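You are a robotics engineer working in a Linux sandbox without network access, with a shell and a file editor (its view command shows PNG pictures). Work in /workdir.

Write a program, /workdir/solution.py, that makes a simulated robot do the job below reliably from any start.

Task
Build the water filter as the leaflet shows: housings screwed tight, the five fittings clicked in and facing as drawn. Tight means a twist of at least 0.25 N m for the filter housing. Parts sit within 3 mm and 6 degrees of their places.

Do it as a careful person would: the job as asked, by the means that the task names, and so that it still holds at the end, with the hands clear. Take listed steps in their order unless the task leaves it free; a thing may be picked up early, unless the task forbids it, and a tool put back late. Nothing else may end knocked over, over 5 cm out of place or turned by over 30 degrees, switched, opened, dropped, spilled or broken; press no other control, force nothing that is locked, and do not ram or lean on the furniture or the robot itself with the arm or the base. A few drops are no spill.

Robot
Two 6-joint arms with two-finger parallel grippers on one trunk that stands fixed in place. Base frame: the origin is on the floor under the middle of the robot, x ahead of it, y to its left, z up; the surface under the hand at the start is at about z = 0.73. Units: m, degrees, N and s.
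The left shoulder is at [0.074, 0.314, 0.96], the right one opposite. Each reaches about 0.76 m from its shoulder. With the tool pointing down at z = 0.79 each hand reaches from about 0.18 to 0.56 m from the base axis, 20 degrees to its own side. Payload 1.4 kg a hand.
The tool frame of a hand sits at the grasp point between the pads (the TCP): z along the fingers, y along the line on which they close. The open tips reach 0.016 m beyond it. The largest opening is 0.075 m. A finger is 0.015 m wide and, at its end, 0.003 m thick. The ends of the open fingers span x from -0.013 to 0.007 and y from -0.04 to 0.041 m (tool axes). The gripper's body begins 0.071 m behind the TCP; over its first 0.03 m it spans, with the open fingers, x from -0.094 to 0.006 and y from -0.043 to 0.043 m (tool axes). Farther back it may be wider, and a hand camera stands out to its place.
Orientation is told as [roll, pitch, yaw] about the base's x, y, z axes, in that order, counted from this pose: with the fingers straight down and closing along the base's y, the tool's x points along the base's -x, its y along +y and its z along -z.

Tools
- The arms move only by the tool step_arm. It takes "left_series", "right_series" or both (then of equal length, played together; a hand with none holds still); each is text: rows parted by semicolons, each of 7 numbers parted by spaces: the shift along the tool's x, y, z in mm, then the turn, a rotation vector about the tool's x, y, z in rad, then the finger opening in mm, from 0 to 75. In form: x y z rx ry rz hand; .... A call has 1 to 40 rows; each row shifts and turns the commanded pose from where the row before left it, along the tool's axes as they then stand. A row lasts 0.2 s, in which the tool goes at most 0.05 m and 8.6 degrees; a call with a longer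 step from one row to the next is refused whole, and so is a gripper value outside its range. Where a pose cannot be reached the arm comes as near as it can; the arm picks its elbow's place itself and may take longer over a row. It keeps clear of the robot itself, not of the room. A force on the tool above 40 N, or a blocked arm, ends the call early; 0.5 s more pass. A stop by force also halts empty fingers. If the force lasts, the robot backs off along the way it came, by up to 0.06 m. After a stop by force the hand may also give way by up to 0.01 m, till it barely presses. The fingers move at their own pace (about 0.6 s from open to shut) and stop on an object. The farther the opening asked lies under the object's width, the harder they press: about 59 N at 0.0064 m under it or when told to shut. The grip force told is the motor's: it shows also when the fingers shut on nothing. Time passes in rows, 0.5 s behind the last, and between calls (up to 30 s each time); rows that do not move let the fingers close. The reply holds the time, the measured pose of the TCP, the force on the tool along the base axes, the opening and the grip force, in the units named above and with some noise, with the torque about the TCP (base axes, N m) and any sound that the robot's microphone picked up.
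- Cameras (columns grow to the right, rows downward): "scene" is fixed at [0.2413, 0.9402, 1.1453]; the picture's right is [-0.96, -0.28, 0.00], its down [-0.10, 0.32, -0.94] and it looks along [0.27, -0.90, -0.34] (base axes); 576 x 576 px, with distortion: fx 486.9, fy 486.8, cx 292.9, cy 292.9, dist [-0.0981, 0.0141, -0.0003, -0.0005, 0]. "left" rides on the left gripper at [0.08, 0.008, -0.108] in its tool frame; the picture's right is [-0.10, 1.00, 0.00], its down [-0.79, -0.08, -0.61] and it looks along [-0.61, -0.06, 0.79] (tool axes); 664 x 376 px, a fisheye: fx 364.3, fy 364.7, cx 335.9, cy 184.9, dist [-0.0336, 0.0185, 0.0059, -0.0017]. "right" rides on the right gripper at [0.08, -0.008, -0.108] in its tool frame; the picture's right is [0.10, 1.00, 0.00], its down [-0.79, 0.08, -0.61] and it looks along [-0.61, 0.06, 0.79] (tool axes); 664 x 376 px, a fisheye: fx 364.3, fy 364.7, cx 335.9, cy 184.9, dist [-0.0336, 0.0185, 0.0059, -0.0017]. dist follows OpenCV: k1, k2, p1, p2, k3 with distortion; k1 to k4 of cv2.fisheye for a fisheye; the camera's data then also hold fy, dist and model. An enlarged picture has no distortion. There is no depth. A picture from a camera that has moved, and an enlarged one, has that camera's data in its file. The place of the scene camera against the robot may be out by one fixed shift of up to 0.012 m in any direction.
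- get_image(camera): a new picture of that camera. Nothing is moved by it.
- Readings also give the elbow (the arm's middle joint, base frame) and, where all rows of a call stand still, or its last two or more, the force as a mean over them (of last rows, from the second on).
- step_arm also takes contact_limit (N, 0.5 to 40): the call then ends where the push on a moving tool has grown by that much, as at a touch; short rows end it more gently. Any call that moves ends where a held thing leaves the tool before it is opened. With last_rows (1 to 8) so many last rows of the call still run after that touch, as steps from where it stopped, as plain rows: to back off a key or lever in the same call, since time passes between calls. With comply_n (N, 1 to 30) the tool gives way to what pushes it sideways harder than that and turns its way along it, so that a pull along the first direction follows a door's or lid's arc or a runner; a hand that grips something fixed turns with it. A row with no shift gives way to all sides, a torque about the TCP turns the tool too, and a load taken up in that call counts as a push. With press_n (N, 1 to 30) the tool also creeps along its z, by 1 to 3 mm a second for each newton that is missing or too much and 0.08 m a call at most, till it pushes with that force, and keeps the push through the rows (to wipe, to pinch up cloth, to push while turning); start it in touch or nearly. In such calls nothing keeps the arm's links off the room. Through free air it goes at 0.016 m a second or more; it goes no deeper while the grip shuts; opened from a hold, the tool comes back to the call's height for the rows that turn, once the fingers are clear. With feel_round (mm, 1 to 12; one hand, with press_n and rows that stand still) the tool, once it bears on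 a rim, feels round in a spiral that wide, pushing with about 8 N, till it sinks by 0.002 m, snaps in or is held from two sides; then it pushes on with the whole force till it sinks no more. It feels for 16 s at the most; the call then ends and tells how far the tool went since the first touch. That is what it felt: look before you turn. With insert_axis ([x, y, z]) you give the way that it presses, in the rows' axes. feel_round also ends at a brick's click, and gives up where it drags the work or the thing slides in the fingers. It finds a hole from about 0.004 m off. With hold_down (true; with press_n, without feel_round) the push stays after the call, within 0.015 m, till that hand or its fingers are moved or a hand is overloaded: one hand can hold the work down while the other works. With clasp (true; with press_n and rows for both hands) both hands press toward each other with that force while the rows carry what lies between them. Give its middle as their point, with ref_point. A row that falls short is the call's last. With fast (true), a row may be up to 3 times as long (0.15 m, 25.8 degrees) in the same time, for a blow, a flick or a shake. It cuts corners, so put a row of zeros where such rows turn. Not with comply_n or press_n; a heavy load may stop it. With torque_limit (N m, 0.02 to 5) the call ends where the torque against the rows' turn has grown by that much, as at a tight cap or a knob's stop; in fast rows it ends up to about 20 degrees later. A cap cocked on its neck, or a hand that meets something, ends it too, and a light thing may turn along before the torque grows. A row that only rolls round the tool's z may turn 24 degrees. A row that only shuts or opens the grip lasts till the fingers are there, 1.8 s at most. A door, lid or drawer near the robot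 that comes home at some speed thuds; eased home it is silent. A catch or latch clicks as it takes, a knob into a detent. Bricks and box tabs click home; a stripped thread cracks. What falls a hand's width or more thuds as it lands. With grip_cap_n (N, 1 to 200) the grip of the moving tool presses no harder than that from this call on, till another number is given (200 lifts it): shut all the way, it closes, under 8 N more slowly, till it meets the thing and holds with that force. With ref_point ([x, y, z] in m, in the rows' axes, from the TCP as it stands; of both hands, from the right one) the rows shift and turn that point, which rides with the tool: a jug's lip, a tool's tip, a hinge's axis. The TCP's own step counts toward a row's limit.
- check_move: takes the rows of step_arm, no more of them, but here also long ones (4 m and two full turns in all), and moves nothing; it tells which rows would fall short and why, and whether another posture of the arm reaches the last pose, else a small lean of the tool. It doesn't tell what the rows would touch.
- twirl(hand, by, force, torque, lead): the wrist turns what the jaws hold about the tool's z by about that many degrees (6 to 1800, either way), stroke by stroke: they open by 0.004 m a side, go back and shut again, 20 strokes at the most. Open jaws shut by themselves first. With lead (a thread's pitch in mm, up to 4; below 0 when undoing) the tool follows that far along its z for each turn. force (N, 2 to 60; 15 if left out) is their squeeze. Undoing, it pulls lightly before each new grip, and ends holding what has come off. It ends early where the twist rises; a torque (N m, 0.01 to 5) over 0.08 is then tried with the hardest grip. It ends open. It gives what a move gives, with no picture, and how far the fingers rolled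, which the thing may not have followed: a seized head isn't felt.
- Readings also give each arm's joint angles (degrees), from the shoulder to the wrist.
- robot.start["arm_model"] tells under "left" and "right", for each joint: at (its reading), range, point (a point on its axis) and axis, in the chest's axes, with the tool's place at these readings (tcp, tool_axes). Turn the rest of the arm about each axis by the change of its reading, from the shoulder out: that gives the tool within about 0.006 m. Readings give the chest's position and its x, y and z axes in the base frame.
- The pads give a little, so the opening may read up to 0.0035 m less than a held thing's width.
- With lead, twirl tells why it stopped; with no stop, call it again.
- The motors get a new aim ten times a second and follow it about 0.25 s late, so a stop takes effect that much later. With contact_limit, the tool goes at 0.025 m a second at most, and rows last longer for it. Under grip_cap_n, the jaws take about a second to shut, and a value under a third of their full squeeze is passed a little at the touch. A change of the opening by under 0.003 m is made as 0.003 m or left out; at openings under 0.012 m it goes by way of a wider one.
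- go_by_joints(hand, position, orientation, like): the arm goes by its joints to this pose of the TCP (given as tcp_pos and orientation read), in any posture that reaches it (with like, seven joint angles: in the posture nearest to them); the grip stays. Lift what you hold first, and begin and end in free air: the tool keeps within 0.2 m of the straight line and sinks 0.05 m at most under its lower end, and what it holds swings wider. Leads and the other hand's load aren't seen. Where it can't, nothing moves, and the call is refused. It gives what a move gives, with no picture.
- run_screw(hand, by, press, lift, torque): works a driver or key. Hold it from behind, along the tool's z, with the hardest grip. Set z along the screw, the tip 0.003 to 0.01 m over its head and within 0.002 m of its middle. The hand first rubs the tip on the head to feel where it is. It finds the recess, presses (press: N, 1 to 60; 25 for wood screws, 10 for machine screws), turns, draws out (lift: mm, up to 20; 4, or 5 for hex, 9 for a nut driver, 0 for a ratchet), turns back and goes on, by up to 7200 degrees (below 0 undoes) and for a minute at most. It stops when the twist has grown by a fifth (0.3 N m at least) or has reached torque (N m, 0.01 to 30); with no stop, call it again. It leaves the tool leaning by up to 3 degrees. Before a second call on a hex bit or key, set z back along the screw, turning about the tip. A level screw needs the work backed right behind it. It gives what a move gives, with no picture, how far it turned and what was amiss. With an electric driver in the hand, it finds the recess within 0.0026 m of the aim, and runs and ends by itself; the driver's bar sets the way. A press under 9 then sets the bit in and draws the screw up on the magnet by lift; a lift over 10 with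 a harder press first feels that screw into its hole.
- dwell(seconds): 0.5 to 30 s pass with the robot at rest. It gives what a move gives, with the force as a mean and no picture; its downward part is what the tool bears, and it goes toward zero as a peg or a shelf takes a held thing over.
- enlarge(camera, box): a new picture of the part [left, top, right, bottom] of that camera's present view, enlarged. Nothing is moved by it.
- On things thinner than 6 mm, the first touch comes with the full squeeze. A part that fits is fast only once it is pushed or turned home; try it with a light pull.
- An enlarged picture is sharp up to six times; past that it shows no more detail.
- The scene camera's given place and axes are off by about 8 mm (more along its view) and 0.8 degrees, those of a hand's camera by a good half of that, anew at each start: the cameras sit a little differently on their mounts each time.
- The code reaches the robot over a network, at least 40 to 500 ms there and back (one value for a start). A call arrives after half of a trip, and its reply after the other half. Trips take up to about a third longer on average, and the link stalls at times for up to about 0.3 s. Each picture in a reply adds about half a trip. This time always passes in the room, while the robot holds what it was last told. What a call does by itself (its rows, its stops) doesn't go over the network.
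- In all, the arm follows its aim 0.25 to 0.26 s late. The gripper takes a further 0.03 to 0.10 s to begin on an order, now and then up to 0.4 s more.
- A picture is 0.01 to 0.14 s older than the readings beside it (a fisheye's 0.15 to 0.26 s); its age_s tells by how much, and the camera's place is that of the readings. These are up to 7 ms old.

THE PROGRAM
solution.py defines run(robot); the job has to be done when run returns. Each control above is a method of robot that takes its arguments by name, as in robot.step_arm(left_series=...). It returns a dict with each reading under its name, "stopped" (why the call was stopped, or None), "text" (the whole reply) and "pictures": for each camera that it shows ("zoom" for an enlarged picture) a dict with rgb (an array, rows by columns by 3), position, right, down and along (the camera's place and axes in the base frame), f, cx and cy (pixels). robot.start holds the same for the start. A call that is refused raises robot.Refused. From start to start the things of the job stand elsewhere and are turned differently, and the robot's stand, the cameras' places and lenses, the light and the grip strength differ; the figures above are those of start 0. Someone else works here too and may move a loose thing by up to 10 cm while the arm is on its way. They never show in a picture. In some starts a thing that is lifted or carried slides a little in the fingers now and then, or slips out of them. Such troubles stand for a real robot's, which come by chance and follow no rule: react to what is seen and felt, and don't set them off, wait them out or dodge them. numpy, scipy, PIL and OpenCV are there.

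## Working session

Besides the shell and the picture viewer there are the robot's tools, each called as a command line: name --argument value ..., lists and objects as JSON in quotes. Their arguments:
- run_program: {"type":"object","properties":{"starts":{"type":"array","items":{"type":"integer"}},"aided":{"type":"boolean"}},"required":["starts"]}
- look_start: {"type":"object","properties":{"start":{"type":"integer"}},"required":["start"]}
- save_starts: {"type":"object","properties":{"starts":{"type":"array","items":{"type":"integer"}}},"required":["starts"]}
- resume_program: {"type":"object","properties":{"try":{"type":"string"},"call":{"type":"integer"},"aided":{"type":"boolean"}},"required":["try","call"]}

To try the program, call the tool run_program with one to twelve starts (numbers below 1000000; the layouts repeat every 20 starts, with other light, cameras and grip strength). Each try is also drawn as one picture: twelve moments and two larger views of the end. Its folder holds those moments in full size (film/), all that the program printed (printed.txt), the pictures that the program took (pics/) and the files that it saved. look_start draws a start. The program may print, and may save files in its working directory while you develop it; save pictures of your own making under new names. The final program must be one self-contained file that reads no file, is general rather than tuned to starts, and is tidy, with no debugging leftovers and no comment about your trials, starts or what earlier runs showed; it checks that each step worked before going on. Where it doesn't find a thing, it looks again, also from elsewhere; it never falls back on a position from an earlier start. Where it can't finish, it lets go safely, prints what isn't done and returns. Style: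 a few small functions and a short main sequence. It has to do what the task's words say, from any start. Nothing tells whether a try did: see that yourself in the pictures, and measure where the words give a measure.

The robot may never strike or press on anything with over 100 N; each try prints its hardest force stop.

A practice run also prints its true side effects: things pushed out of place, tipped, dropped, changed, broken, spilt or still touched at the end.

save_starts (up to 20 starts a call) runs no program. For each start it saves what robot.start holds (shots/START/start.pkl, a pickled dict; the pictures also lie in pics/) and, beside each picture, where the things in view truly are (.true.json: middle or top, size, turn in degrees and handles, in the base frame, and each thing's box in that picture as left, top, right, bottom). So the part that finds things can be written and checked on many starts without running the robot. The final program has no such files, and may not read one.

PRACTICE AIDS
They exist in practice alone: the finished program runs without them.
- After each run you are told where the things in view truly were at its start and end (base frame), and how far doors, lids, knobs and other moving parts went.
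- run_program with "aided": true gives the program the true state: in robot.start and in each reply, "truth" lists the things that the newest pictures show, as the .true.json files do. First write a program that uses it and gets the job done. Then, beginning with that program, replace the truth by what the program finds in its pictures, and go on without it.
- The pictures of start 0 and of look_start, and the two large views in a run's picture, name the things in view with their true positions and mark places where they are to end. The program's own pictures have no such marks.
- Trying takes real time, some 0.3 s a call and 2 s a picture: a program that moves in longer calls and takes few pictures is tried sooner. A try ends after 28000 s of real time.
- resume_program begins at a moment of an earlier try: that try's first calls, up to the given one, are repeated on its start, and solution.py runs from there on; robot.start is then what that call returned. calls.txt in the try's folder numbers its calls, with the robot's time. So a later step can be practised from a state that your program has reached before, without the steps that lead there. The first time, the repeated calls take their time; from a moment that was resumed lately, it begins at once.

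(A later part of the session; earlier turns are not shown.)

```bash
cd /workdir; wc -l src/*.py; cat src/s4.py
```

```text
  338 src/s1.py
  285 src/s2.py
  137 src/s3.py
  221 src/s4.py
  108 src/s5.py
  175 src/s6.py
  301 src/s7.py
 1565 total
# ---------------------------------------------------------------- the bench


NARROW, WIDE = (10, 8, 6, 4, 3, 2), (24, 20, 16, 12, 9, 6, 4, 3, 2)
# What may be wrong when the models do not fit a picture, and by how much each has to mend the fit to be believed.
SUSPECTS = {"nothing": 0, "depth": 0.03, "place": 0.2, "arms": 0.1}


class Bench:
    """What is known of the base, the parts and the two hands."""

    def __init__(self, robot):
        self.left, self.right = self.arms = Arm(robot, "left"), Arm(robot, "right")
        self.base, self.parts = Part("base", BASE, place=np.eye(4)), []
        self.base.spread = FIXED
        self.berth = 215  # how far apart the hands' middles are kept

    def blockers(self, but, viewer):
        """All that may hide a part from an arm's camera."""
        things = [(part.shape, part.pose, 1) for part in [self.base, *self.parts] if part is not but]
        things += [(gripper(round(arm.width)), arm.pose, 2) for arm in self.arms]
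        return things + [(CAMERA_BODY, self.other(viewer).pose, 2)]

    def snapshot(self):
        return [(thing, vars(thing).copy()) for thing in (*self.arms, self.base, *self.parts)]

    @staticmethod
    def restore(snapshot):
        for thing, values in snapshot:
            vars(thing).update(values)

    def observe(self, arms, parts=()):
        """Take a picture with each arm, and fit the arms' errors and the parts' places to them all at once.
        Each part, the base too, is left with the share of its edges that were met."""
        pictures, parts = [arm.picture() for arm in arms], [self.base, *parts]
        before, tries, expected = self.snapshot(), [], 20
        for suspect, handicap in SUSPECTS.items():
            trials = [(part, self.shifts(part, suspect, len(arms))) for part in parts]
            self.restore(before)
            moved = [self.find_shift(arms, pictures, part, shifts) for part, shifts in trials if len(shifts)]
            if suspect in ("depth", "place") and not any(moved):
                continue
            for arm in arms * (suspect == "arms"):
                arm.doubt = arm.doubt + np.diag(np.r_[4, 4, 0, 0, 0, 1, np.zeros(12), np.full(6, 0.3)] ** 2)
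            start = np.zeros(24 * len(arms) + 6 * len(parts))
            if suspect == "arms":
                start[:24 * len(arms)] = np.ravel([self.best_guess(*view) for view in zip(arms, pictures)])
            met = self.match(arms, pictures, parts, NARROW, start)
            hits, count = met[min(1, len(parts) - 1)::len(parts)].sum(0)
            expected = max(expected, count)
            tries.append((share_of(met) + (1.5 * hits - 0.5 * count) / expected - handicap, self.snapshot()))
            if all(hit > (0.65 if len(parts) > 1 else 0.85) * count for hit, count in met if count > 15):
                break
        self.restore(max(tries, key=lambda entry: entry[0])[1])
        shares = [part.share for part in parts]
        if max(shares) < 0.45:
            self.restore(before)
        for part, share in zip(parts, shares):
            part.share = share
        for arm, picture in zip(arms, pictures):
            picture.pose, picture.blockers = arm.pose @ arm.mount, [(gripper(round(arm.width)), arm.pose, 2)]
        return pictures

    def shifts(self, part, suspect, views):
        """Where to look for a part that does not fit. If it stands, it may be a little aside. If it is held,
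        it may have slid down, and its own hand's camera is a poor judge of how far away it is."""
        if suspect == "place" and part.hand:
            return np.outer(range(0, 46, 3), (0, 0, -1))
        if suspect == "place" and part.spread == STANDING and part.share < 0.45:
            return grid((8, 2), (8, 2), (0, 1))
        if suspect == "depth" and part.hand and views > 1:
            sight = part.pose[:3, 3] - (part.hand.pose @ part.hand.mount)[:3, 3]
            return np.outer(range(-18, 19, 2), sight / np.linalg.norm(sight))
        return []

    def find_shift(self, arms, pictures, part, shifts):
        """Move a part by that one of the shifts which suits the pictures best, and tell whether it has moved."""
        poses, scores = [frame(shift) @ part.pose for shift in shifts], 0
        for arm, picture in zip(arms, pictures):
            picture.pose, blockers = arm.pose @ arm.mount, self.blockers(part, arm)
            sets = [part.edges_in(picture, blockers, pose) for pose in poses]
            sets = sets if shifts[:, :2].any() else [edges[np.abs(edges[:, 5]) < 0.5] for edges in sets]
            scores += np.array([edge_scores(picture, edges, (inverse(picture.pose) @ pose)[None], 3)[0]
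                                * min(len(edges), 30) ** 0.5 if len(edges) else 0 for edges, pose in zip(sets, poses)])
        best = scores.argmax()
        part.place = inverse(part.hand.pose) @ poses[best] if part.hand else poses[best]
        return shifts[best].any()

    def best_guess(self, arm, picture):
        """Of many likely changes to an arm's errors, the one with which the base suits its picture best."""
        steps = np.random.default_rng(0).multivariate_normal(np.zeros(24), arm.doubt, 600) * np.c_[0:1:600j] ** 0.2
        picture.pose = arm.pose @ arm.mount
        edges = self.base.edges_in(picture, self.blockers(self.base, arm))
        seen = inverse([arm.pose_with(arm.errors + step) @ arm.mount for step in steps])
        return steps[edge_scores(picture, edges[::1 + len(edges) // 200], seen, 3).argmax() if len(edges) > 20 else 0]

    def match(self, arms, pictures, parts, reaches, start=None):
        errors, places = [arm.errors for arm in arms], [part.place for part in parts]
        cuts = np.cumsum([24] * len(arms) + [6] * len(parts))
        doubt = block_diag(*[arm.doubt for arm in arms], *[np.diag(part.spread) ** 2 for part in parts])

        def apply(x):
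            steps = np.split(x, cuts)
            for arm, error, step in zip(arms, errors, steps):
                arm.errors = error + step
            for part, place, step in zip(parts, places, steps[len(arms):]):
                part.place = place
                part.place = part.moved(step)
            for arm, picture in zip(arms, pictures):
                picture.pose = arm.pose @ arm.mount
            poses = [part.pose for part in parts]
            return [inverse(picture.pose) @ pose for picture in pictures for pose in poses]
        x = np.zeros(len(doubt)) if start is None else start
        for stage in (reaches, (3, 2, 2)):
            apply(x)
            sights = [(picture, part.edges_in(picture, self.blockers(part, arm)))
                      for arm, picture in zip(arms, pictures) for part in parts]
            x, rest, met = fit(sights, apply, doubt, x, stage)
        apply(x)
        for arm, cut in zip(arms, cuts):
            arm.doubt = rest[cut - 24:cut, cut - 24:cut]
        for k, part in enumerate(parts):
            part.share = share_of(met[k::len(parts)])
        return met

    def other(self, arm):
        return self.right if arm is self.left else self.left

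    def load(self, arm):
        return [part for part in self.parts if part.hand is arm]

    def beneath(self, part):
        """The other parts that have been put on this part's socket."""
        return [other for other in self.parts
                if other is not part and np.linalg.norm(other.pose[:2, 3] - part.socket[:2, 3]) < 10]

    def cloud(self, but=(), hands=()):
        """Points on all that is in the way, with hands at these poses."""
        points = [carry(part.pose, part.shape.skin) for part in [self.base, *self.parts] if part not in but]
        return np.vstack(points + [carry(pose, HAND_SKIN) for pose in hands])

    def surroundings(self, but, places):
        """The cloud for working at these places, without what the part there stands on."""
        cloud = self.cloud(but)
        for place in places:
            offset = cloud - place[:3, 3]
            cloud = cloud[(offset[:, 2] > 1) | (np.linalg.norm(offset, axis=1) > 60)]
        return cloud

    def room(self, pose, cloud, width, load=()):
        """How near a hand at this pose, and the parts it holds, come to the points of the cloud or the board."""
        points = carry(inverse(pose), cloud)
        points = points[np.all(np.abs(points - (0, 0, -60)) < (140, 140, 180), axis=1)]
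        solids = [(gripper(round(width)), np.eye(4)), (CAMERA_BODY, np.eye(4))]
        solids += [(part.shape, part.place) for part in load]
        gaps = [shape.distances(carry(inverse(at), points)).min(initial=99) for shape, at in solids]
        lows = [carry(pose, CAMERA_CORNERS)] + [carry(pose @ part.place, part.shape.edges[:, :3]) for part in load]
        return min(*gaps, np.vstack(lows)[:, 2].min() - BOARD)

    def comfort(self, arm, poses, cloud, width, push=0):
        """A mark for working at these poses: up to 0 where the joints and the hand have room to spare."""
        joints = [arm.joints_for(pose) for pose in poses]
        spare = min(map(leeway, joints))
        if spare < 2:
            return -np.inf
        room = min(self.room(pose, cloud, width) for pose in poses)
        twist = max(abs(angles[4] - 90) + abs(angles[5]) for angles in joints)
        strain = push * np.abs(levers(joints[0], arm.side) / STIFFNESS).max()
        faults = (40 - spare) / 8, (16 - room) / 3, twist / 50, abs(joints[0][0]) / 25, (strain - 22) / 2
        return -sum(max(0, fault) ** 2 for fault in faults)

    def travel(self, arm, goal):
        """Take the hand to a pose over and round whatever is in the way."""
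        if arm.adrift:
            arm.reset_aim()
        start, load, width = arm.pose, self.load(arm), max(arm.width, arm.opening)
        cloud = self.cloud(load, [self.other(arm).pose])
        least = min(20, *(self.room(pose, cloud, width, load) - 2 for pose in (start, goal)))
        spare = min(4, *(leeway(arm.joints_for(pose)) - 1 for pose in (start, goal)))
        low = min(start[2, 3], goal[2, 3])
        for rise, back in sorted(itertools.product(range(0, 241, 20), range(0, 201, 40)), key=sum):
            ends = [frame((-back, 0, max(0, low + rise - pose[2, 3]))) @ pose for pose in (start, goal)]
            route = [start, *ends, goal]
            if all(leeway(joints) > max(0, spare) for joints in arm.path(route, 40)) and all(
                    self.room(pose, cloud, width, load) > least for pose in along(route, 12)):
                return arm.move(*route[1:])
        raise Trouble(f"no free way for the {arm.name} hand")

    def watch(self, part, pose, hands):
        """Take the free hand to where its camera has a good second view of a part that the other hand brings to
        a pose, clear of all the poses that this hand is to take, of which the first is the one to be watched."""
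        arm, target = self.other(part.hand), carry(pose, (0, 0, 10))
        cloud, picture, views = self.cloud([], hands), Picture(arm.lens, None), []
        first = target - carry(hands[0] @ part.hand.mount, (0, 0, 0))
        things = [(thing.shape, thing.pose, 1) for thing in self.parts if not thing.hand]
        things += [(gripper(round(part.hand.width)), hands[0], 2), (CAMERA_BODY, hands[0], 2)]
        for lean, heading, distance in itertools.product((0, 20, 40), range(-100, 101, 10), range(210, 411, 50)):
            view = hand_pose((0, 0, 0), lean, heading)
            view = frame(target - carry(view @ arm.mount, (0, 0, distance))) @ view
            apart = min(np.linalg.norm(carry(view, HAND_MIDDLE) - carry(hand, HAND_MIDDLE)) for hand in hands)
            if leeway(arm.joints_for(view)) > 15 and apart > self.berth and self.room(view, cloud, OPEN) > 32:
                picture.pose, blockers = view @ arm.mount, things + [(gripper(OPEN), view, 2)]
                seen = len(picture.visible(part.shape, pose, blockers))
                base = len(picture.visible(BASE.shape, self.base.pose, blockers + [(part.shape, pose, 1)]))
                across = np.linalg.norm(np.cross(first, picture.pose[:3, 2]))
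                views.append((seen * base ** 0.5 * across ** 2 / distance, view))
        if not views:
            return []
        arm.opening = OPEN
        try:
            self.travel(arm, max(views, key=lambda entry: entry[0])[1])
        except Stopped:
            self.berth += 25
            self.park(arm)
            return self.watch(part, pose, hands)
        return [arm]

    def park(self, arm):
        rest = arm.own(hand_pose((300, 440 * arm.side, 980), 10, 10 * arm.side))
        if np.linalg.norm(between(rest, arm.pose)[:3]) > 50:
            self.travel(arm, rest)
```

```bash
cd /workdir; cat src/s5.py src/s6.py
```

```text
# ---------------------------------------------------------------- finding things

# Where a hand looks from: ahead of the robot, out to its own side of the base, height, lean and heading.
VIEWS = [(370, 70, 950, 7, -15), (330, 200, 950, 15, -35), (350, 290, 950, 0, -20), (410, 330, 950, 0, 0),
         (330, 360, 950, -8, 5)]
MORE_VIEWS = [(420, 150, 960, 10, 10), (300, 260, 950, -10, -10), (320, 420, 950, 10, -30), (320, 100, 950, 0, 0)]
TILE = grid((35, 5), (35, 5), (0, 1))


def painted(picture, points, paint, slack):
    colours, shown = picture.colours(points)
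    red, green, blue = np.log(colours + 8).T
    tinted = np.hypot(red - green - paint[0], blue - green - paint[1]) < paint[2] * slack
    return shown & tinted & (paint[3] / slack <= colours.max(1)) & (colours.max(1) < paint[4] * slack)


def likely_places(pictures, kind, extent, others=(), slack=1, blur=2):
    """Upright poses within this extent of the base, the one that suits the pictures' colours and edges best first."""
    found = []
    for middle in grid(*[(size, 75) for size in extent], (0, 1)) + (-30, 0, kind.stands):
        places = middle + TILE
        for other in others:
            places = places[other.shape.distances(carry(inverse(other.pose), places + (0, 0, 5))) > 6]
        near = [picture for picture in pictures if np.linalg.norm(picture.pose[:2, 3] - middle[:2]) < 420]
        for turn in kind.turns if len(places) else ():
            centre = frame(middle, (0, 0, turn))
            poses, scores = np.tile(centre, (len(places), 1, 1)), np.zeros(len(places))
            poses[:, :3, 3] = places
            for picture in near:
                right = painted(picture, places + centre[:3, :3] @ kind.spot, kind.paint, slack)
                edges = picture.visible(kind.shape, centre) if right.any() else np.zeros((0, 6))
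                edges = edges if kind is BASE else edges[edges[:, 2] > -0.1]
                if len(edges) > 12:
                    seen = inverse(picture.pose) @ poses[right]
                    scores[right] += edge_scores(picture, edges[::1 + len(edges) // 70], seen, blur)
            found.append((scores.max(), poses[scores.argmax()]))
    return [pose for score, pose in sorted(found, key=lambda entry: -entry[0]) if score > 0]


def find_base(bench, arm):
    """Look for the base with an arm whose errors are not known yet."""
    picture, before, tries = arm.picture(), bench.snapshot(), [(0.68, bench.snapshot())]
    for pose in likely_places([picture], BASE, (80, 230), blur=4)[:4]:
        bench.restore(before)
        arm.errors, arm.placed = np.r_[between(CHEST, inverse(pose) @ arm.own(CHEST)), arm.errors[6:]], True
        for reaches in (WIDE, NARROW):
            arm.doubt = np.diag(ERROR_SPREAD ** 2)
            bench.match([arm], [picture], [bench.base], reaches)
        tries.append((bench.base.share, bench.snapshot()))
    bench.restore(max(tries, key=lambda entry: entry[0])[1])


def look_round(bench, views):
    """Pictures of the board from both hands, each with its true pose."""
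    pictures = []
    for arm in bench.arms:
        bench.park(bench.other(arm))
        for ahead, out, height, lean, heading in views:
            beside = inverse(bench.left.own(np.eye(4)))[1, 3] + out * arm.side
            with suppress(Trouble):
                bench.travel(arm, arm.own(hand_pose((ahead, beside, height), lean, heading * arm.side)))
            if not arm.placed and arm.find_mount() > 0.6:
                find_base(bench, arm)
            if arm.placed:
                pictures += bench.observe([arm])
    return pictures


def measure(bench, part, pictures):
    """Fit a standing part's place to earlier pictures. Returns how well they bear it out."""
    things = [(thing.shape, thing.pose, 1) for thing in (bench.base, *bench.parts)]
    for reaches in ((7, 5, 4), (3, 2, 2)):
        sights = [(picture, part.edges_in(picture, things + picture.blockers)) for picture in pictures]
        step, _, met = fit(sights, lambda x: [inverse(picture.pose) @ part.moved(x) for picture in pictures],
                           np.diag(ROUGH) ** 2, reaches=reaches)
        part.place = part.moved(step)
    return share_of(met)


def locate(bench, part, pictures, slack):
    """Add a part to the bench if the pictures show one of its kind that is not known yet."""
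    tries = [(0.62, part.place)]
    guesses = likely_places(pictures, part.kind, (150, 450), [bench.base, *bench.parts], slack)[:24]
    for pose in guesses if part.place is None else [upright(part.place), *guesses]:
        part.place, part.spread = pose, STANDING
        tries.append((measure(bench, part, pictures), part.place))
        if len(tries) > 6 and max(share for share, _ in tries) > 0.7:
            break
    part.share, part.place = max(tries, key=lambda entry: entry[0])
    if part.share > tries[0][0]:
        bench.parts.append(part)


def search(bench, wanted):
    """Find the base and these parts. For any that are missed, allow for glare and look again from elsewhere."""
    bench.parts, pictures = [part for part in bench.parts if part not in wanted], []
    for views in (VIEWS, MORE_VIEWS):
        pictures += look_round(bench, views)
        for slack, part in itertools.product((1, 1.6, 2.5), wanted):
            if part not in bench.parts:
                locate(bench, part, pictures, slack)
        missing = ["base"] * (not all(arm.placed for arm in bench.arms))
        missing += [part.name for part in wanted if part not in bench.parts]
        if not missing:
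            return
    raise Trouble("not found: " + ", ".join(missing))


# ---------------------------------------------------------------- taking and leaving


class Missing(Trouble):
    """A part is not where it was thought to be."""


def backed(pose, distance=45):
    """The hand's pose a little above this one and drawn back along the fingers."""
    return raised(pose, 10) @ frame((0, 0, -distance))


def carried_to(part, pose):
    """The hand's pose that brings the part it holds to this pose."""
    return pose @ inverse(part.place)


def height_over(part, pose):
    return part.pose[2, 3] - pose[2, 3]


@dataclass
class Hold:
    """A way to take a part, and how far round from its socket's axes the part is then set down."""
    arm: Arm
    grasp: np.ndarray
    spin: float
    mark: float


def choose_hold(bench, part, goal, rise, spin_cost=0, roll=0):
    """The most comfortable way to take a part and to bring it down onto the goal from a height."""
    kind, start, holds = part.kind, upright(part.pose), [Hold(None, None, 0, -np.inf)]
    cloud, width = bench.surroundings([part, *bench.beneath(part)], [start, goal]), min(OPEN, kind.width + 16)
    for arm, grip, lean in itertools.product(bench.arms, kind.grips, kind.leans):
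        def grasp(heading, roll=0):
            return frame(turn=(0, 0, heading)) @ frame(turn=(roll, 0, 0)) @ hand_pose(grip, lean)

        def marks(headings, poses_for, push=0):
            return {heading: bench.comfort(arm, poses_for(heading), cloud, width, push) for heading in headings}
        takes = marks(kind.headings, lambda heading: [start @ grasp(heading), backed(start @ grasp(heading))])
        if max(takes.values()) > -np.inf:
            sets = marks(HEADINGS if spin_cost < np.inf else kind.headings, lambda heading: [
                raised(goal, share * rise) @ grasp(heading, share * roll) for share in (0, 0.5, 1)], kind.push)
            for first, last in itertools.product(takes, sets):
                mark = takes[first] + sets[last] - (spin_cost if last != first else 0)
                holds.append(Hold(arm, grasp(first), last - first, mark))
    return max(holds, key=lambda hold: hold.mark)


def check_grip(part):
    """Make sure that the fingers are still shut on the part."""
    if abs(part.hand.width - part.kind.width) > 2.5 + 0.08 * part.kind.width:
        part.pass_to(None, STANDING)
        raise Missing(f"the {part.name} is not in the fingers")


def seize(bench, part, hold):
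    """Shut the hand on a part."""
    arm, kind = hold.arm, part.kind
    if arm is None:
        raise Trouble(f"the {part.name} is out of reach")
    bench.park(bench.other(arm))
    arm.opening = min(OPEN, kind.width + kind.gape)
    bench.travel(arm, backed(upright(part.pose) @ hold.grasp))
    bench.observe([arm], [part])
    if part.share < 0.4:
        raise Missing(f"the {part.name} is not where it was")
    arm.settle(upright(part.pose) @ hold.grasp, (2, 2, 1 if kind is RING else 2), 10)
    arm.grip(0, kind.squeeze)
    arm.drive([], 3)
    part.pass_to(arm, kind.held)
    if kind is not RING:
        part.place[1, 3] = inverse(hold.grasp)[1, 3]
    check_grip(part)


def take(bench, part, hold):
    """Lift a part, and measure how it lies in the fingers."""
    seize(bench, part, hold)
    arm, part.home, gripped = hold.arm, upright(part.pose), part.place
    arm.move(raised(arm.pose, 20), pace=4)
    arm.move(raised(arm.pose, 20), pace=8)
    check_grip(part)
    bench.observe([arm], [part])
    if height_over(part, part.home) < 15:
        raise Trouble(f"the {part.name} does not come up")
    if np.linalg.norm(between(gripped, part.place)[:3]) > 10:
        raise Trouble(f"the {part.name} has slid in the fingers")


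def leave(bench, part, pose, spread=SEATED):
    """Let go of a part that rests at about this pose, draw the hand back and look at it."""
    arm = part.hand
    arm.ease()
    part.hand, part.place, part.spread = None, pose, spread
    arm.grip(min(OPEN, part.kind.width + 14))
    arm.move(raised(arm.pose, 10), backed(arm.pose), pace=8)
    bench.observe([arm], [part])


def zigzag(arm, reach):
    """Points that sweep a patch from side to side. They work toward the shoulder: the other way, the wrist digs in."""
    count = np.arange(12 * reach + 7)
    points = np.c_[reach - count / 6, reach * np.sin(np.pi * count / 3 + 0.5), 0 * count]
    return carry(frame(turn=(0, 0, -arm.side * arm.joints[0])), points)


def enter(bench, part, mouth, arms, marks=()):
    """Bring a held part down into its socket, which it meets at the pose mouth, by sliding it about on the rim.
    A stem catches in its hole rather than drops, so it is tried with a light push every so often."""
    arm = part.hand
    for reach in (0.5, 2.5, 2.5, 3.5, 2.5, 3.5, 5, 3.5, 5):
        arm.lower(carried_to(part, raised(mouth, 8)), 10)
        check_grip(part)
        bench.observe(arms, [part, *marks])
        offsets = zigzag(arm, reach)
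        arm.settle(frame(offsets[0]) @ carried_to(part, raised(mouth, 2.5)), (1.3, 1.3, 2), 8)
        for first in range(0, len(offsets) - 1, 12):
            arm.rub(carried_to(part, raised(mouth, -1.5)), mouth[:3, 3], offsets[first:first + 13], 2.5)
            if part.kind.push:
                arm.push(raised(arm.pose, -5), mouth[:3, 3], 4)
            if height_over(part, mouth) < -part.kind.depth:
                return arm.ease()
        arm.ease()
        arm.move(raised(arm.pose, 10), pace=4)
    raise Trouble(f"the {part.name} does not go in")


def bring(bench, part, goal, marks=(), watched=True, over=22):
    """Carry a held part to a height over the mouth of its socket and start it into it."""
    arm, mouth = part.hand, raised(goal, part.kind.mouth - part.kind.seat)
    hands = [carried_to(part, raised(mouth, z)) for z in (8, over / 2, over)] + [carried_to(part, goal)]
    bench.travel(arm, carried_to(part, raised(mouth, over)))
    arms = [arm] + (bench.watch(part, raised(mouth, 8), hands + [backed(hands[-1])]) if watched else [])
    check_grip(part)
    bench.observe(arms, [part, *marks])
    if over > 40:
        arm.settle(carried_to(part, raised(mouth, over - 20)), (1.5, 1.5, 3), 16)
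        arm.move(carried_to(part, raised(mouth, 26)), pace=5)
        bench.observe(arms, [part, *marks])
    enter(bench, part, mouth, arms, marks)


def sink(part, goal):
    """Let a part down in its socket as far as it goes."""
    arm = part.hand
    arm.move(carried_to(part, raised(goal, -3)), pace=3, free=False)
    for force in (4, 8):
        if height_over(part, goal) > 2.5:
            check_grip(part)
            arm.push(carried_to(part, goal), goal[:3, 3], force)


def check_seated(part, allowed=2.5):
    if part.share < 0.45 or abs(height_over(part, part.goal)) > allowed:
        raise Trouble(f"the {part.name} is not seated")


def put_back(bench, part):
    """Stand a held part where it was taken from."""
    arm = part.hand
    arm.ease()
    if np.linalg.norm(between(part.home, part.pose)[:3]) > 15:
        arm.move(raised(arm.pose, 20), pace=5)
        bench.travel(arm, carried_to(part, raised(part.home, 25)))
        bench.observe([arm], [part])
        if part.kind.push:
            enter(bench, part, raised(part.home, part.kind.mouth), [arm])
        else:
            arm.settle(carried_to(part, raised(part.home, 4)), (1.3, 1.3, 2), 20)
    sink(part, part.home)
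    leave(bench, part, part.home, STANDING)
```

```bash
cd /workdir; cat src/s7.py
```

```text
# ---------------------------------------------------------------- the steps of the leaflet


def fit_ring(bench, part):
    """The ring is barely wider than its collar: hook its free side over the rim, pull it tight and let it fall."""
    hold = choose_hold(bench, part, raised(part.goal, RING.mouth), 25, roll=20)
    take(bench, part, hold)
    arm, heading = hold.arm, yaw_of(hold.grasp)
    collar = turned_by(part.socket, heading + hold.spin)

    def hooked(pull, height, tilt):
        ring = collar @ frame((0, pull - 22.85, RING.mouth + height), (tilt, 0, 0)) @ frame((0, 23.7, 0))
        return carried_to(part, turned_by(ring, -heading))
    bench.travel(arm, hooked(-7, 18, 20))
    for _ in range(6):
        check_grip(part)
        bench.observe([arm], [part])
        arm.settle(hooked(-7, -6, 20), (1, 2.5, 1.5), 22)
        arm.move(hooked(9, -6, 20), pace=3, free=False)
        fingertip = carry(inverse(part.place), FINGERTIP)[2]
        arm.move(hooked(9, -5.5 - fingertip, 7), pace=3, free=False)
        bench.observe([arm], [part])
        aside, ahead = (inverse(collar) @ part.pose)[:2, 3]
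        if abs(aside) < 1.8 and 0.2 < ahead < 4:
            leave(bench, part, part.goal, FIXED)
            return press_ring(bench, part, arm, collar)
        arm.move(hooked(-3, 8, 12), hooked(-7, 18, 20), pace=6)
    raise Trouble(f"the {part.name} does not go over its collar")


def ring_is_down(part, picture):
    """Whether the picture is dark all round the collar's foot."""
    def brightness(radius):
        points = carry(part.goal, Shape().circle(radius, 2).edges[:, :3])
        colours, shown = picture.colours(points)
        return colours[shown & ~BASE.shape.hides(points, picture.pose[:3, 3], 1)].max(1)
    foot, beside = brightness(27.8), brightness(37)
    return min(len(foot), len(beside)) > 12 and np.mean(foot < 0.35 * np.median(beside)) > 0.9


def press_ring(bench, part, arm, collar):
    """A falling ring may wedge at a slant: press it down with the fingers astride the collar."""
    arm.opening = 50.5
    for turn in (0, 0, 25, -25):
        astride = turned_by(collar, turn) @ hand_pose((0, 0, 0), 32) @ frame(-FINGERTIP)
        arm.settle(raised(astride, 22), (2.5, 1.2, 3), 14)
        arm.move(raised(astride, 3), pace=3, free=False)
        arm.move(raised(astride, 22), backed(raised(astride, 12)), pace=6)
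        if ring_is_down(part, *bench.observe([arm])):
            return
    raise Trouble(f"the {part.name} is not seated")


def fit_on_peg(bench, part):
    """Stand a cartridge on its spigot, or a cap on its cartridge."""
    marks, goal = [other for other in bench.beneath(part) if other.kind is not RING], part.goal
    for cartridge in marks:
        goal = frame((*carry(cartridge.pose, (0, 0, 100))[:2], part.kind.seat))
    hold = choose_hold(bench, part, goal, 40)
    take(bench, part, hold)
    goal = turned_by(goal, hold.spin)
    bring(bench, part, goal, marks, watched=False)
    sink(part, goal)
    leave(bench, part, goal)
    check_seated(part)


def landmarks(bench, part):
    """The cartridges and housings on the other collars: they stay in view where the base is hidden."""
    tallest = {}
    for other in sorted(bench.parts, key=lambda other: other.shape.skin[:, 2].max()):
        if other is not part and other.spread == SEATED and other.kind.stands == BOARD:
            tallest[round(other.pose[1, 3] / 85)] = other
    return [other for other in tallest.values() if other not in bench.beneath(part) or part.kind is BRACE]


def fit_housing(bench, part):
    """Lower a housing over its cartridge onto the start of its thread."""
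    hold = choose_hold(bench, part, raised(part.goal, 5), 120)
    take(bench, part, hold)
    goal = turned_by(part.goal, hold.spin)
    bring(bench, part, goal, landmarks(bench, part), over=116)
    hold.arm.push(carried_to(part, raised(goal, 6)), goal[:3, 3], 5)
    leave(bench, part, raised(goal, 7))
    if part.share < 0.45 or height_over(part, goal) > 9:
        raise Trouble(f"the {part.name} is not on its thread")


def choose_stroke(bench, part):
    """The arm, the lean and the headings with which a housing can be turned farthest in one stroke."""
    cloud, strokes = bench.cloud([part, *bench.beneath(part)]), []
    for arm, lean in itertools.product(bench.arms, (46, 52, 58)):
        def free(heading):
            pose = screwing_pose(part, lean, heading)
            return leeway(arm.joints_for(pose)) > 17 and bench.room(pose, cloud, 68) > 9
        runs = [list(run) for fits, run in itertools.groupby(range(90, -91, -5), free) if fits]
        strokes += [(arm, lean, run) for run in runs]
    if not strokes:
        raise Trouble(f"the {part.name} is out of reach")
    arm, lean, run = max(strokes, key=lambda stroke: len(stroke[2]))
    return arm, lean, run[max(0, len(run) - 21) // 2:][:21]


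def screwing_pose(part, lean, heading):
    return turned_by(part.socket, heading) @ hand_pose((-3, 0, 111), lean)


def tighten(bench, part):
    """Screw a housing down, stroke by stroke, till the twist has risen by well over 0.25 N m.
    The squeeze is kept so low that the pads slip before the thread comes to harm."""
    arm, lean, headings = choose_stroke(bench, part)
    first, last, heading = headings[0], headings[-1], headings[len(headings) // 2]

    def swing(start, end, down=0):
        steps = np.linspace(start, end, 2 + int(abs(end - start) / 8))[1:]
        arm.move(*[raised(screwing_pose(part, lean, step), -down) for step in steps], pace=45, free=not down)
        return arm.reply[f"{arm.name}_moment"][2]
    bench.park(bench.other(arm))
    arm.opening = 68
    bench.travel(arm, backed(screwing_pose(part, lean, heading)))
    bench.observe([arm], [part, *landmarks(bench, part)])
    arm.move(screwing_pose(part, lean, heading), pace=8)
    idle, turned, twist, squeeze = [], 0, 0, 21
    while twist < 0.4 and turned < 1700 and squeeze < 50:
        swing(heading, first)
        arm.grip(0, squeeze)
        heading, slips = first, 0
        while heading > last and twist < 0.4 and slips < 6:
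            step = min(heading - last, 3 if twist > 0.13 else 20 if turned > 800 else 100)
            reading = swing(heading, heading - step, down=2)
            twist = reading - np.median(idle) if idle else 0
            if twist < 0.13:
                idle.append(reading)
            else:
                slips += 1
            heading, turned = heading - step, turned + step
        squeeze += 7 * (slips == 6)
        arm.ease()
        arm.grip(66)
    arm.move(backed(arm.pose), pace=8)
    part.place = part.goal
    bench.observe([arm], [part, *landmarks(bench, part)])
    if twist < 0.4:
        raise Trouble(f"the {part.name} does not get tight")
    check_seated(part)


def fit_brace(bench, part):
    """The pegs are at the edge of the arms' reach, so the brace goes on tipped a little toward the robot."""
    goal = part.goal @ frame(turn=(0, -9, 0))
    part.place = turned_by(part.place, 180 * round(-yaw_of(part.place) / 180))
    hold = choose_hold(bench, part, goal, 30, spin_cost=np.inf)
    take(bench, part, hold)
    bring(bench, part, goal, landmarks(bench, part), over=18)
    sink(part, raised(part.goal @ frame(turn=(0, -5, 0)), 2))
    leave(bench, part, part.goal)
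    check_seated(part)


def start_fitting(bench, part):
    """Stand a fitting in its port. It stays in the hand unless it had to be brought turned aside."""
    hold = choose_hold(bench, part, part.goal, 35, spin_cost=15)
    take(bench, part, hold)
    goal = turned_by(part.goal, hold.spin)
    bring(bench, part, goal)
    part.home = raised(goal, 2.5)
    hold.arm.push(carried_to(part, part.home), goal[:3, 3], 4)
    if hold.spin:
        leave(bench, part, part.home)


def turn_square(bench, part):
    """Take hold of a fitting that stands in its port and turn it to face as drawn."""
    part.kind, goal = part.kind.in_port or part.kind, raised(part.goal, height_over(part, part.goal))
    seize(bench, part, choose_hold(bench, part, goal, 0, spin_cost=np.inf))
    part.hand.move(carried_to(part, goal), pace=12, free=False)


def click_in(bench, part):
    """Push a fitting harder and harder till it is heard to click."""
    for force in (10, 24, 28, 32, 36, 38, 38):
        if not part.hand:
            turn_square(bench, part)
        check_grip(part)
        arm = part.hand
        if arm.push(carried_to(part, raised(part.goal, 2)), part.goal[:3, 3], force):
            return leave(bench, part, part.goal)
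        if arm.adrift:
            leave(bench, part, raised(part.goal, 2))
    raise Trouble(f"the {part.name} does not click in")


def face(bench, part):
    """Make sure that a fitting is down in its port and faces as drawn."""
    for _ in range(3):
        if part.share > 0.45 and abs(yaw_of(part.pose)) < 3.5:
            return check_seated(part, 3)
        turn_square(bench, part)
        leave(bench, part, part.goal)
    raise Trouble(f"the {part.name} does not face as drawn")


def face_by_touch(bench, part):
    """Chrome mirrors false edges, so the tap's facing is felt and set with its spout between the pads."""
    part.kind = SPOUT
    hold = choose_hold(bench, part, part.goal, 0, spin_cost=np.inf)
    seize(bench, part, hold)
    arm, aim = hold.arm, hold.arm.pose
    for _ in range(20):
        aside = arm.pose[0, 3] - part.goal[0, 3]
        if abs(aside) < 1.6:
            break
        aim = frame((-np.sign(aside) * np.clip(abs(aside), 3, 8), 0, 0)) @ aim
        arm.move(aim, pace=20, free=False)
    leave(bench, part, part.goal)
    if abs(aside) > 3:
        raise Trouble(f"the {part.name} does not face as drawn")


# ---------------------------------------------------------------- the job


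def clear_hands(bench):
    """Put down what is held, open the fingers and take both hands away."""
    for arm in bench.arms:
        for part in bench.load(arm):
            with suppress(Trouble):
                put_back(bench, part)
            part.pass_to(None, STANDING)
        with suppress(Trouble):
            arm.ease()
            arm.grip(min(OPEN, arm.width + 14))
            arm.move(raised(arm.pose, 20), pace=5)
    for arm in bench.arms:
        bench.park(arm)


def do(bench, step, part):
    """Do a step, with up to three fresh beginnings."""
    for left in (3, 2, 1, 0):
        try:
            return step(bench, part)
        except Trouble as trouble:
            if not left:
                raise
            print(f"Trying again: {trouble}.")
            clear_hands(bench)
            if isinstance(trouble, Missing):
                search(bench, [part])


def parts_of_the_kit():
    """All parts by name, those that are easiest to find first."""
    parts = [Part(f"{name} {k + 1}", kind) for name, kind in (("housing", HOUSING), ("cap", CAP)) for k in range(3)]
    parts += [Part(f"{name} cartridge", replace(CARTRIDGE, paint=paint), COLLARS[k])
              for name, paint, k in (("resin", ORANGE, 2), ("carbon", BLACK, 1), ("sediment", CREAM, 0))]
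    parts += [Part(f"ring {k + 1}", RING) for k in range(3)] + [Part("brace", BRACE, COLLARS[1])]
    parts += [Part(name, kind, PORTS[k]) for name, kind, k in
              (("drain", DRAIN, 2), ("valve", VALVE, 3), ("gauge", GAUGE, 1), ("tap", TAP, 4), ("elbow", ELBOW, 0))]
    return {part.name: part for part in parts}


def share_out(parts):
    """Give each of the parts that are alike a collar."""
    for kind in (RING, CAP):
        alike = sorted((part for part in parts if part.kind is kind), key=lambda part: part.pose[1, 3])
        for part, collar in zip(alike, COLLARS):
            part.socket = collar
    outer, middle, inner = sorted((part for part in parts if part.kind is HOUSING), key=lambda part: part.pose[1, 3])
    outer.socket, inner.socket, middle.socket = COLLARS


def steps_of_the_leaflet(parts):
    def in_turn(word):
        return sorted((part for part in parts.values() if word in part.name), key=lambda part: -part.socket[1, 3])
    steps = [(fit_ring, part) for part in in_turn("ring")]
    steps += [(fit_on_peg, part) for part in in_turn("cartridge") + in_turn("cap")]
    steps += [(step, part) for part in in_turn("housing") for step in (fit_housing, tighten)]
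    steps += [(fit_brace, parts["brace"])]
    for name in ("drain", "valve", "gauge", "elbow", "tap"):
        steps += [(step, parts[name]) for step in (start_fitting, click_in, face_by_touch if name == "tap" else face)]
    return steps


def run(robot):
    bench, parts = Bench(robot), parts_of_the_kit()
    steps = [(None, part) for part in parts.values()]
    try:
        search(bench, list(parts.values()))
        share_out(parts.values())
        steps = steps_of_the_leaflet(parts)
        while steps:
            do(bench, *steps[0])
            steps.pop(0)
        print("The filter is built.")
    except (Trouble, robot.Refused) as trouble:
        print(f"Given up: {trouble}. Not fitted: {', '.join(dict.fromkeys(part.name for _, part in steps))}.")
    with suppress(Trouble, robot.Refused):
        clear_hands(bench)
```

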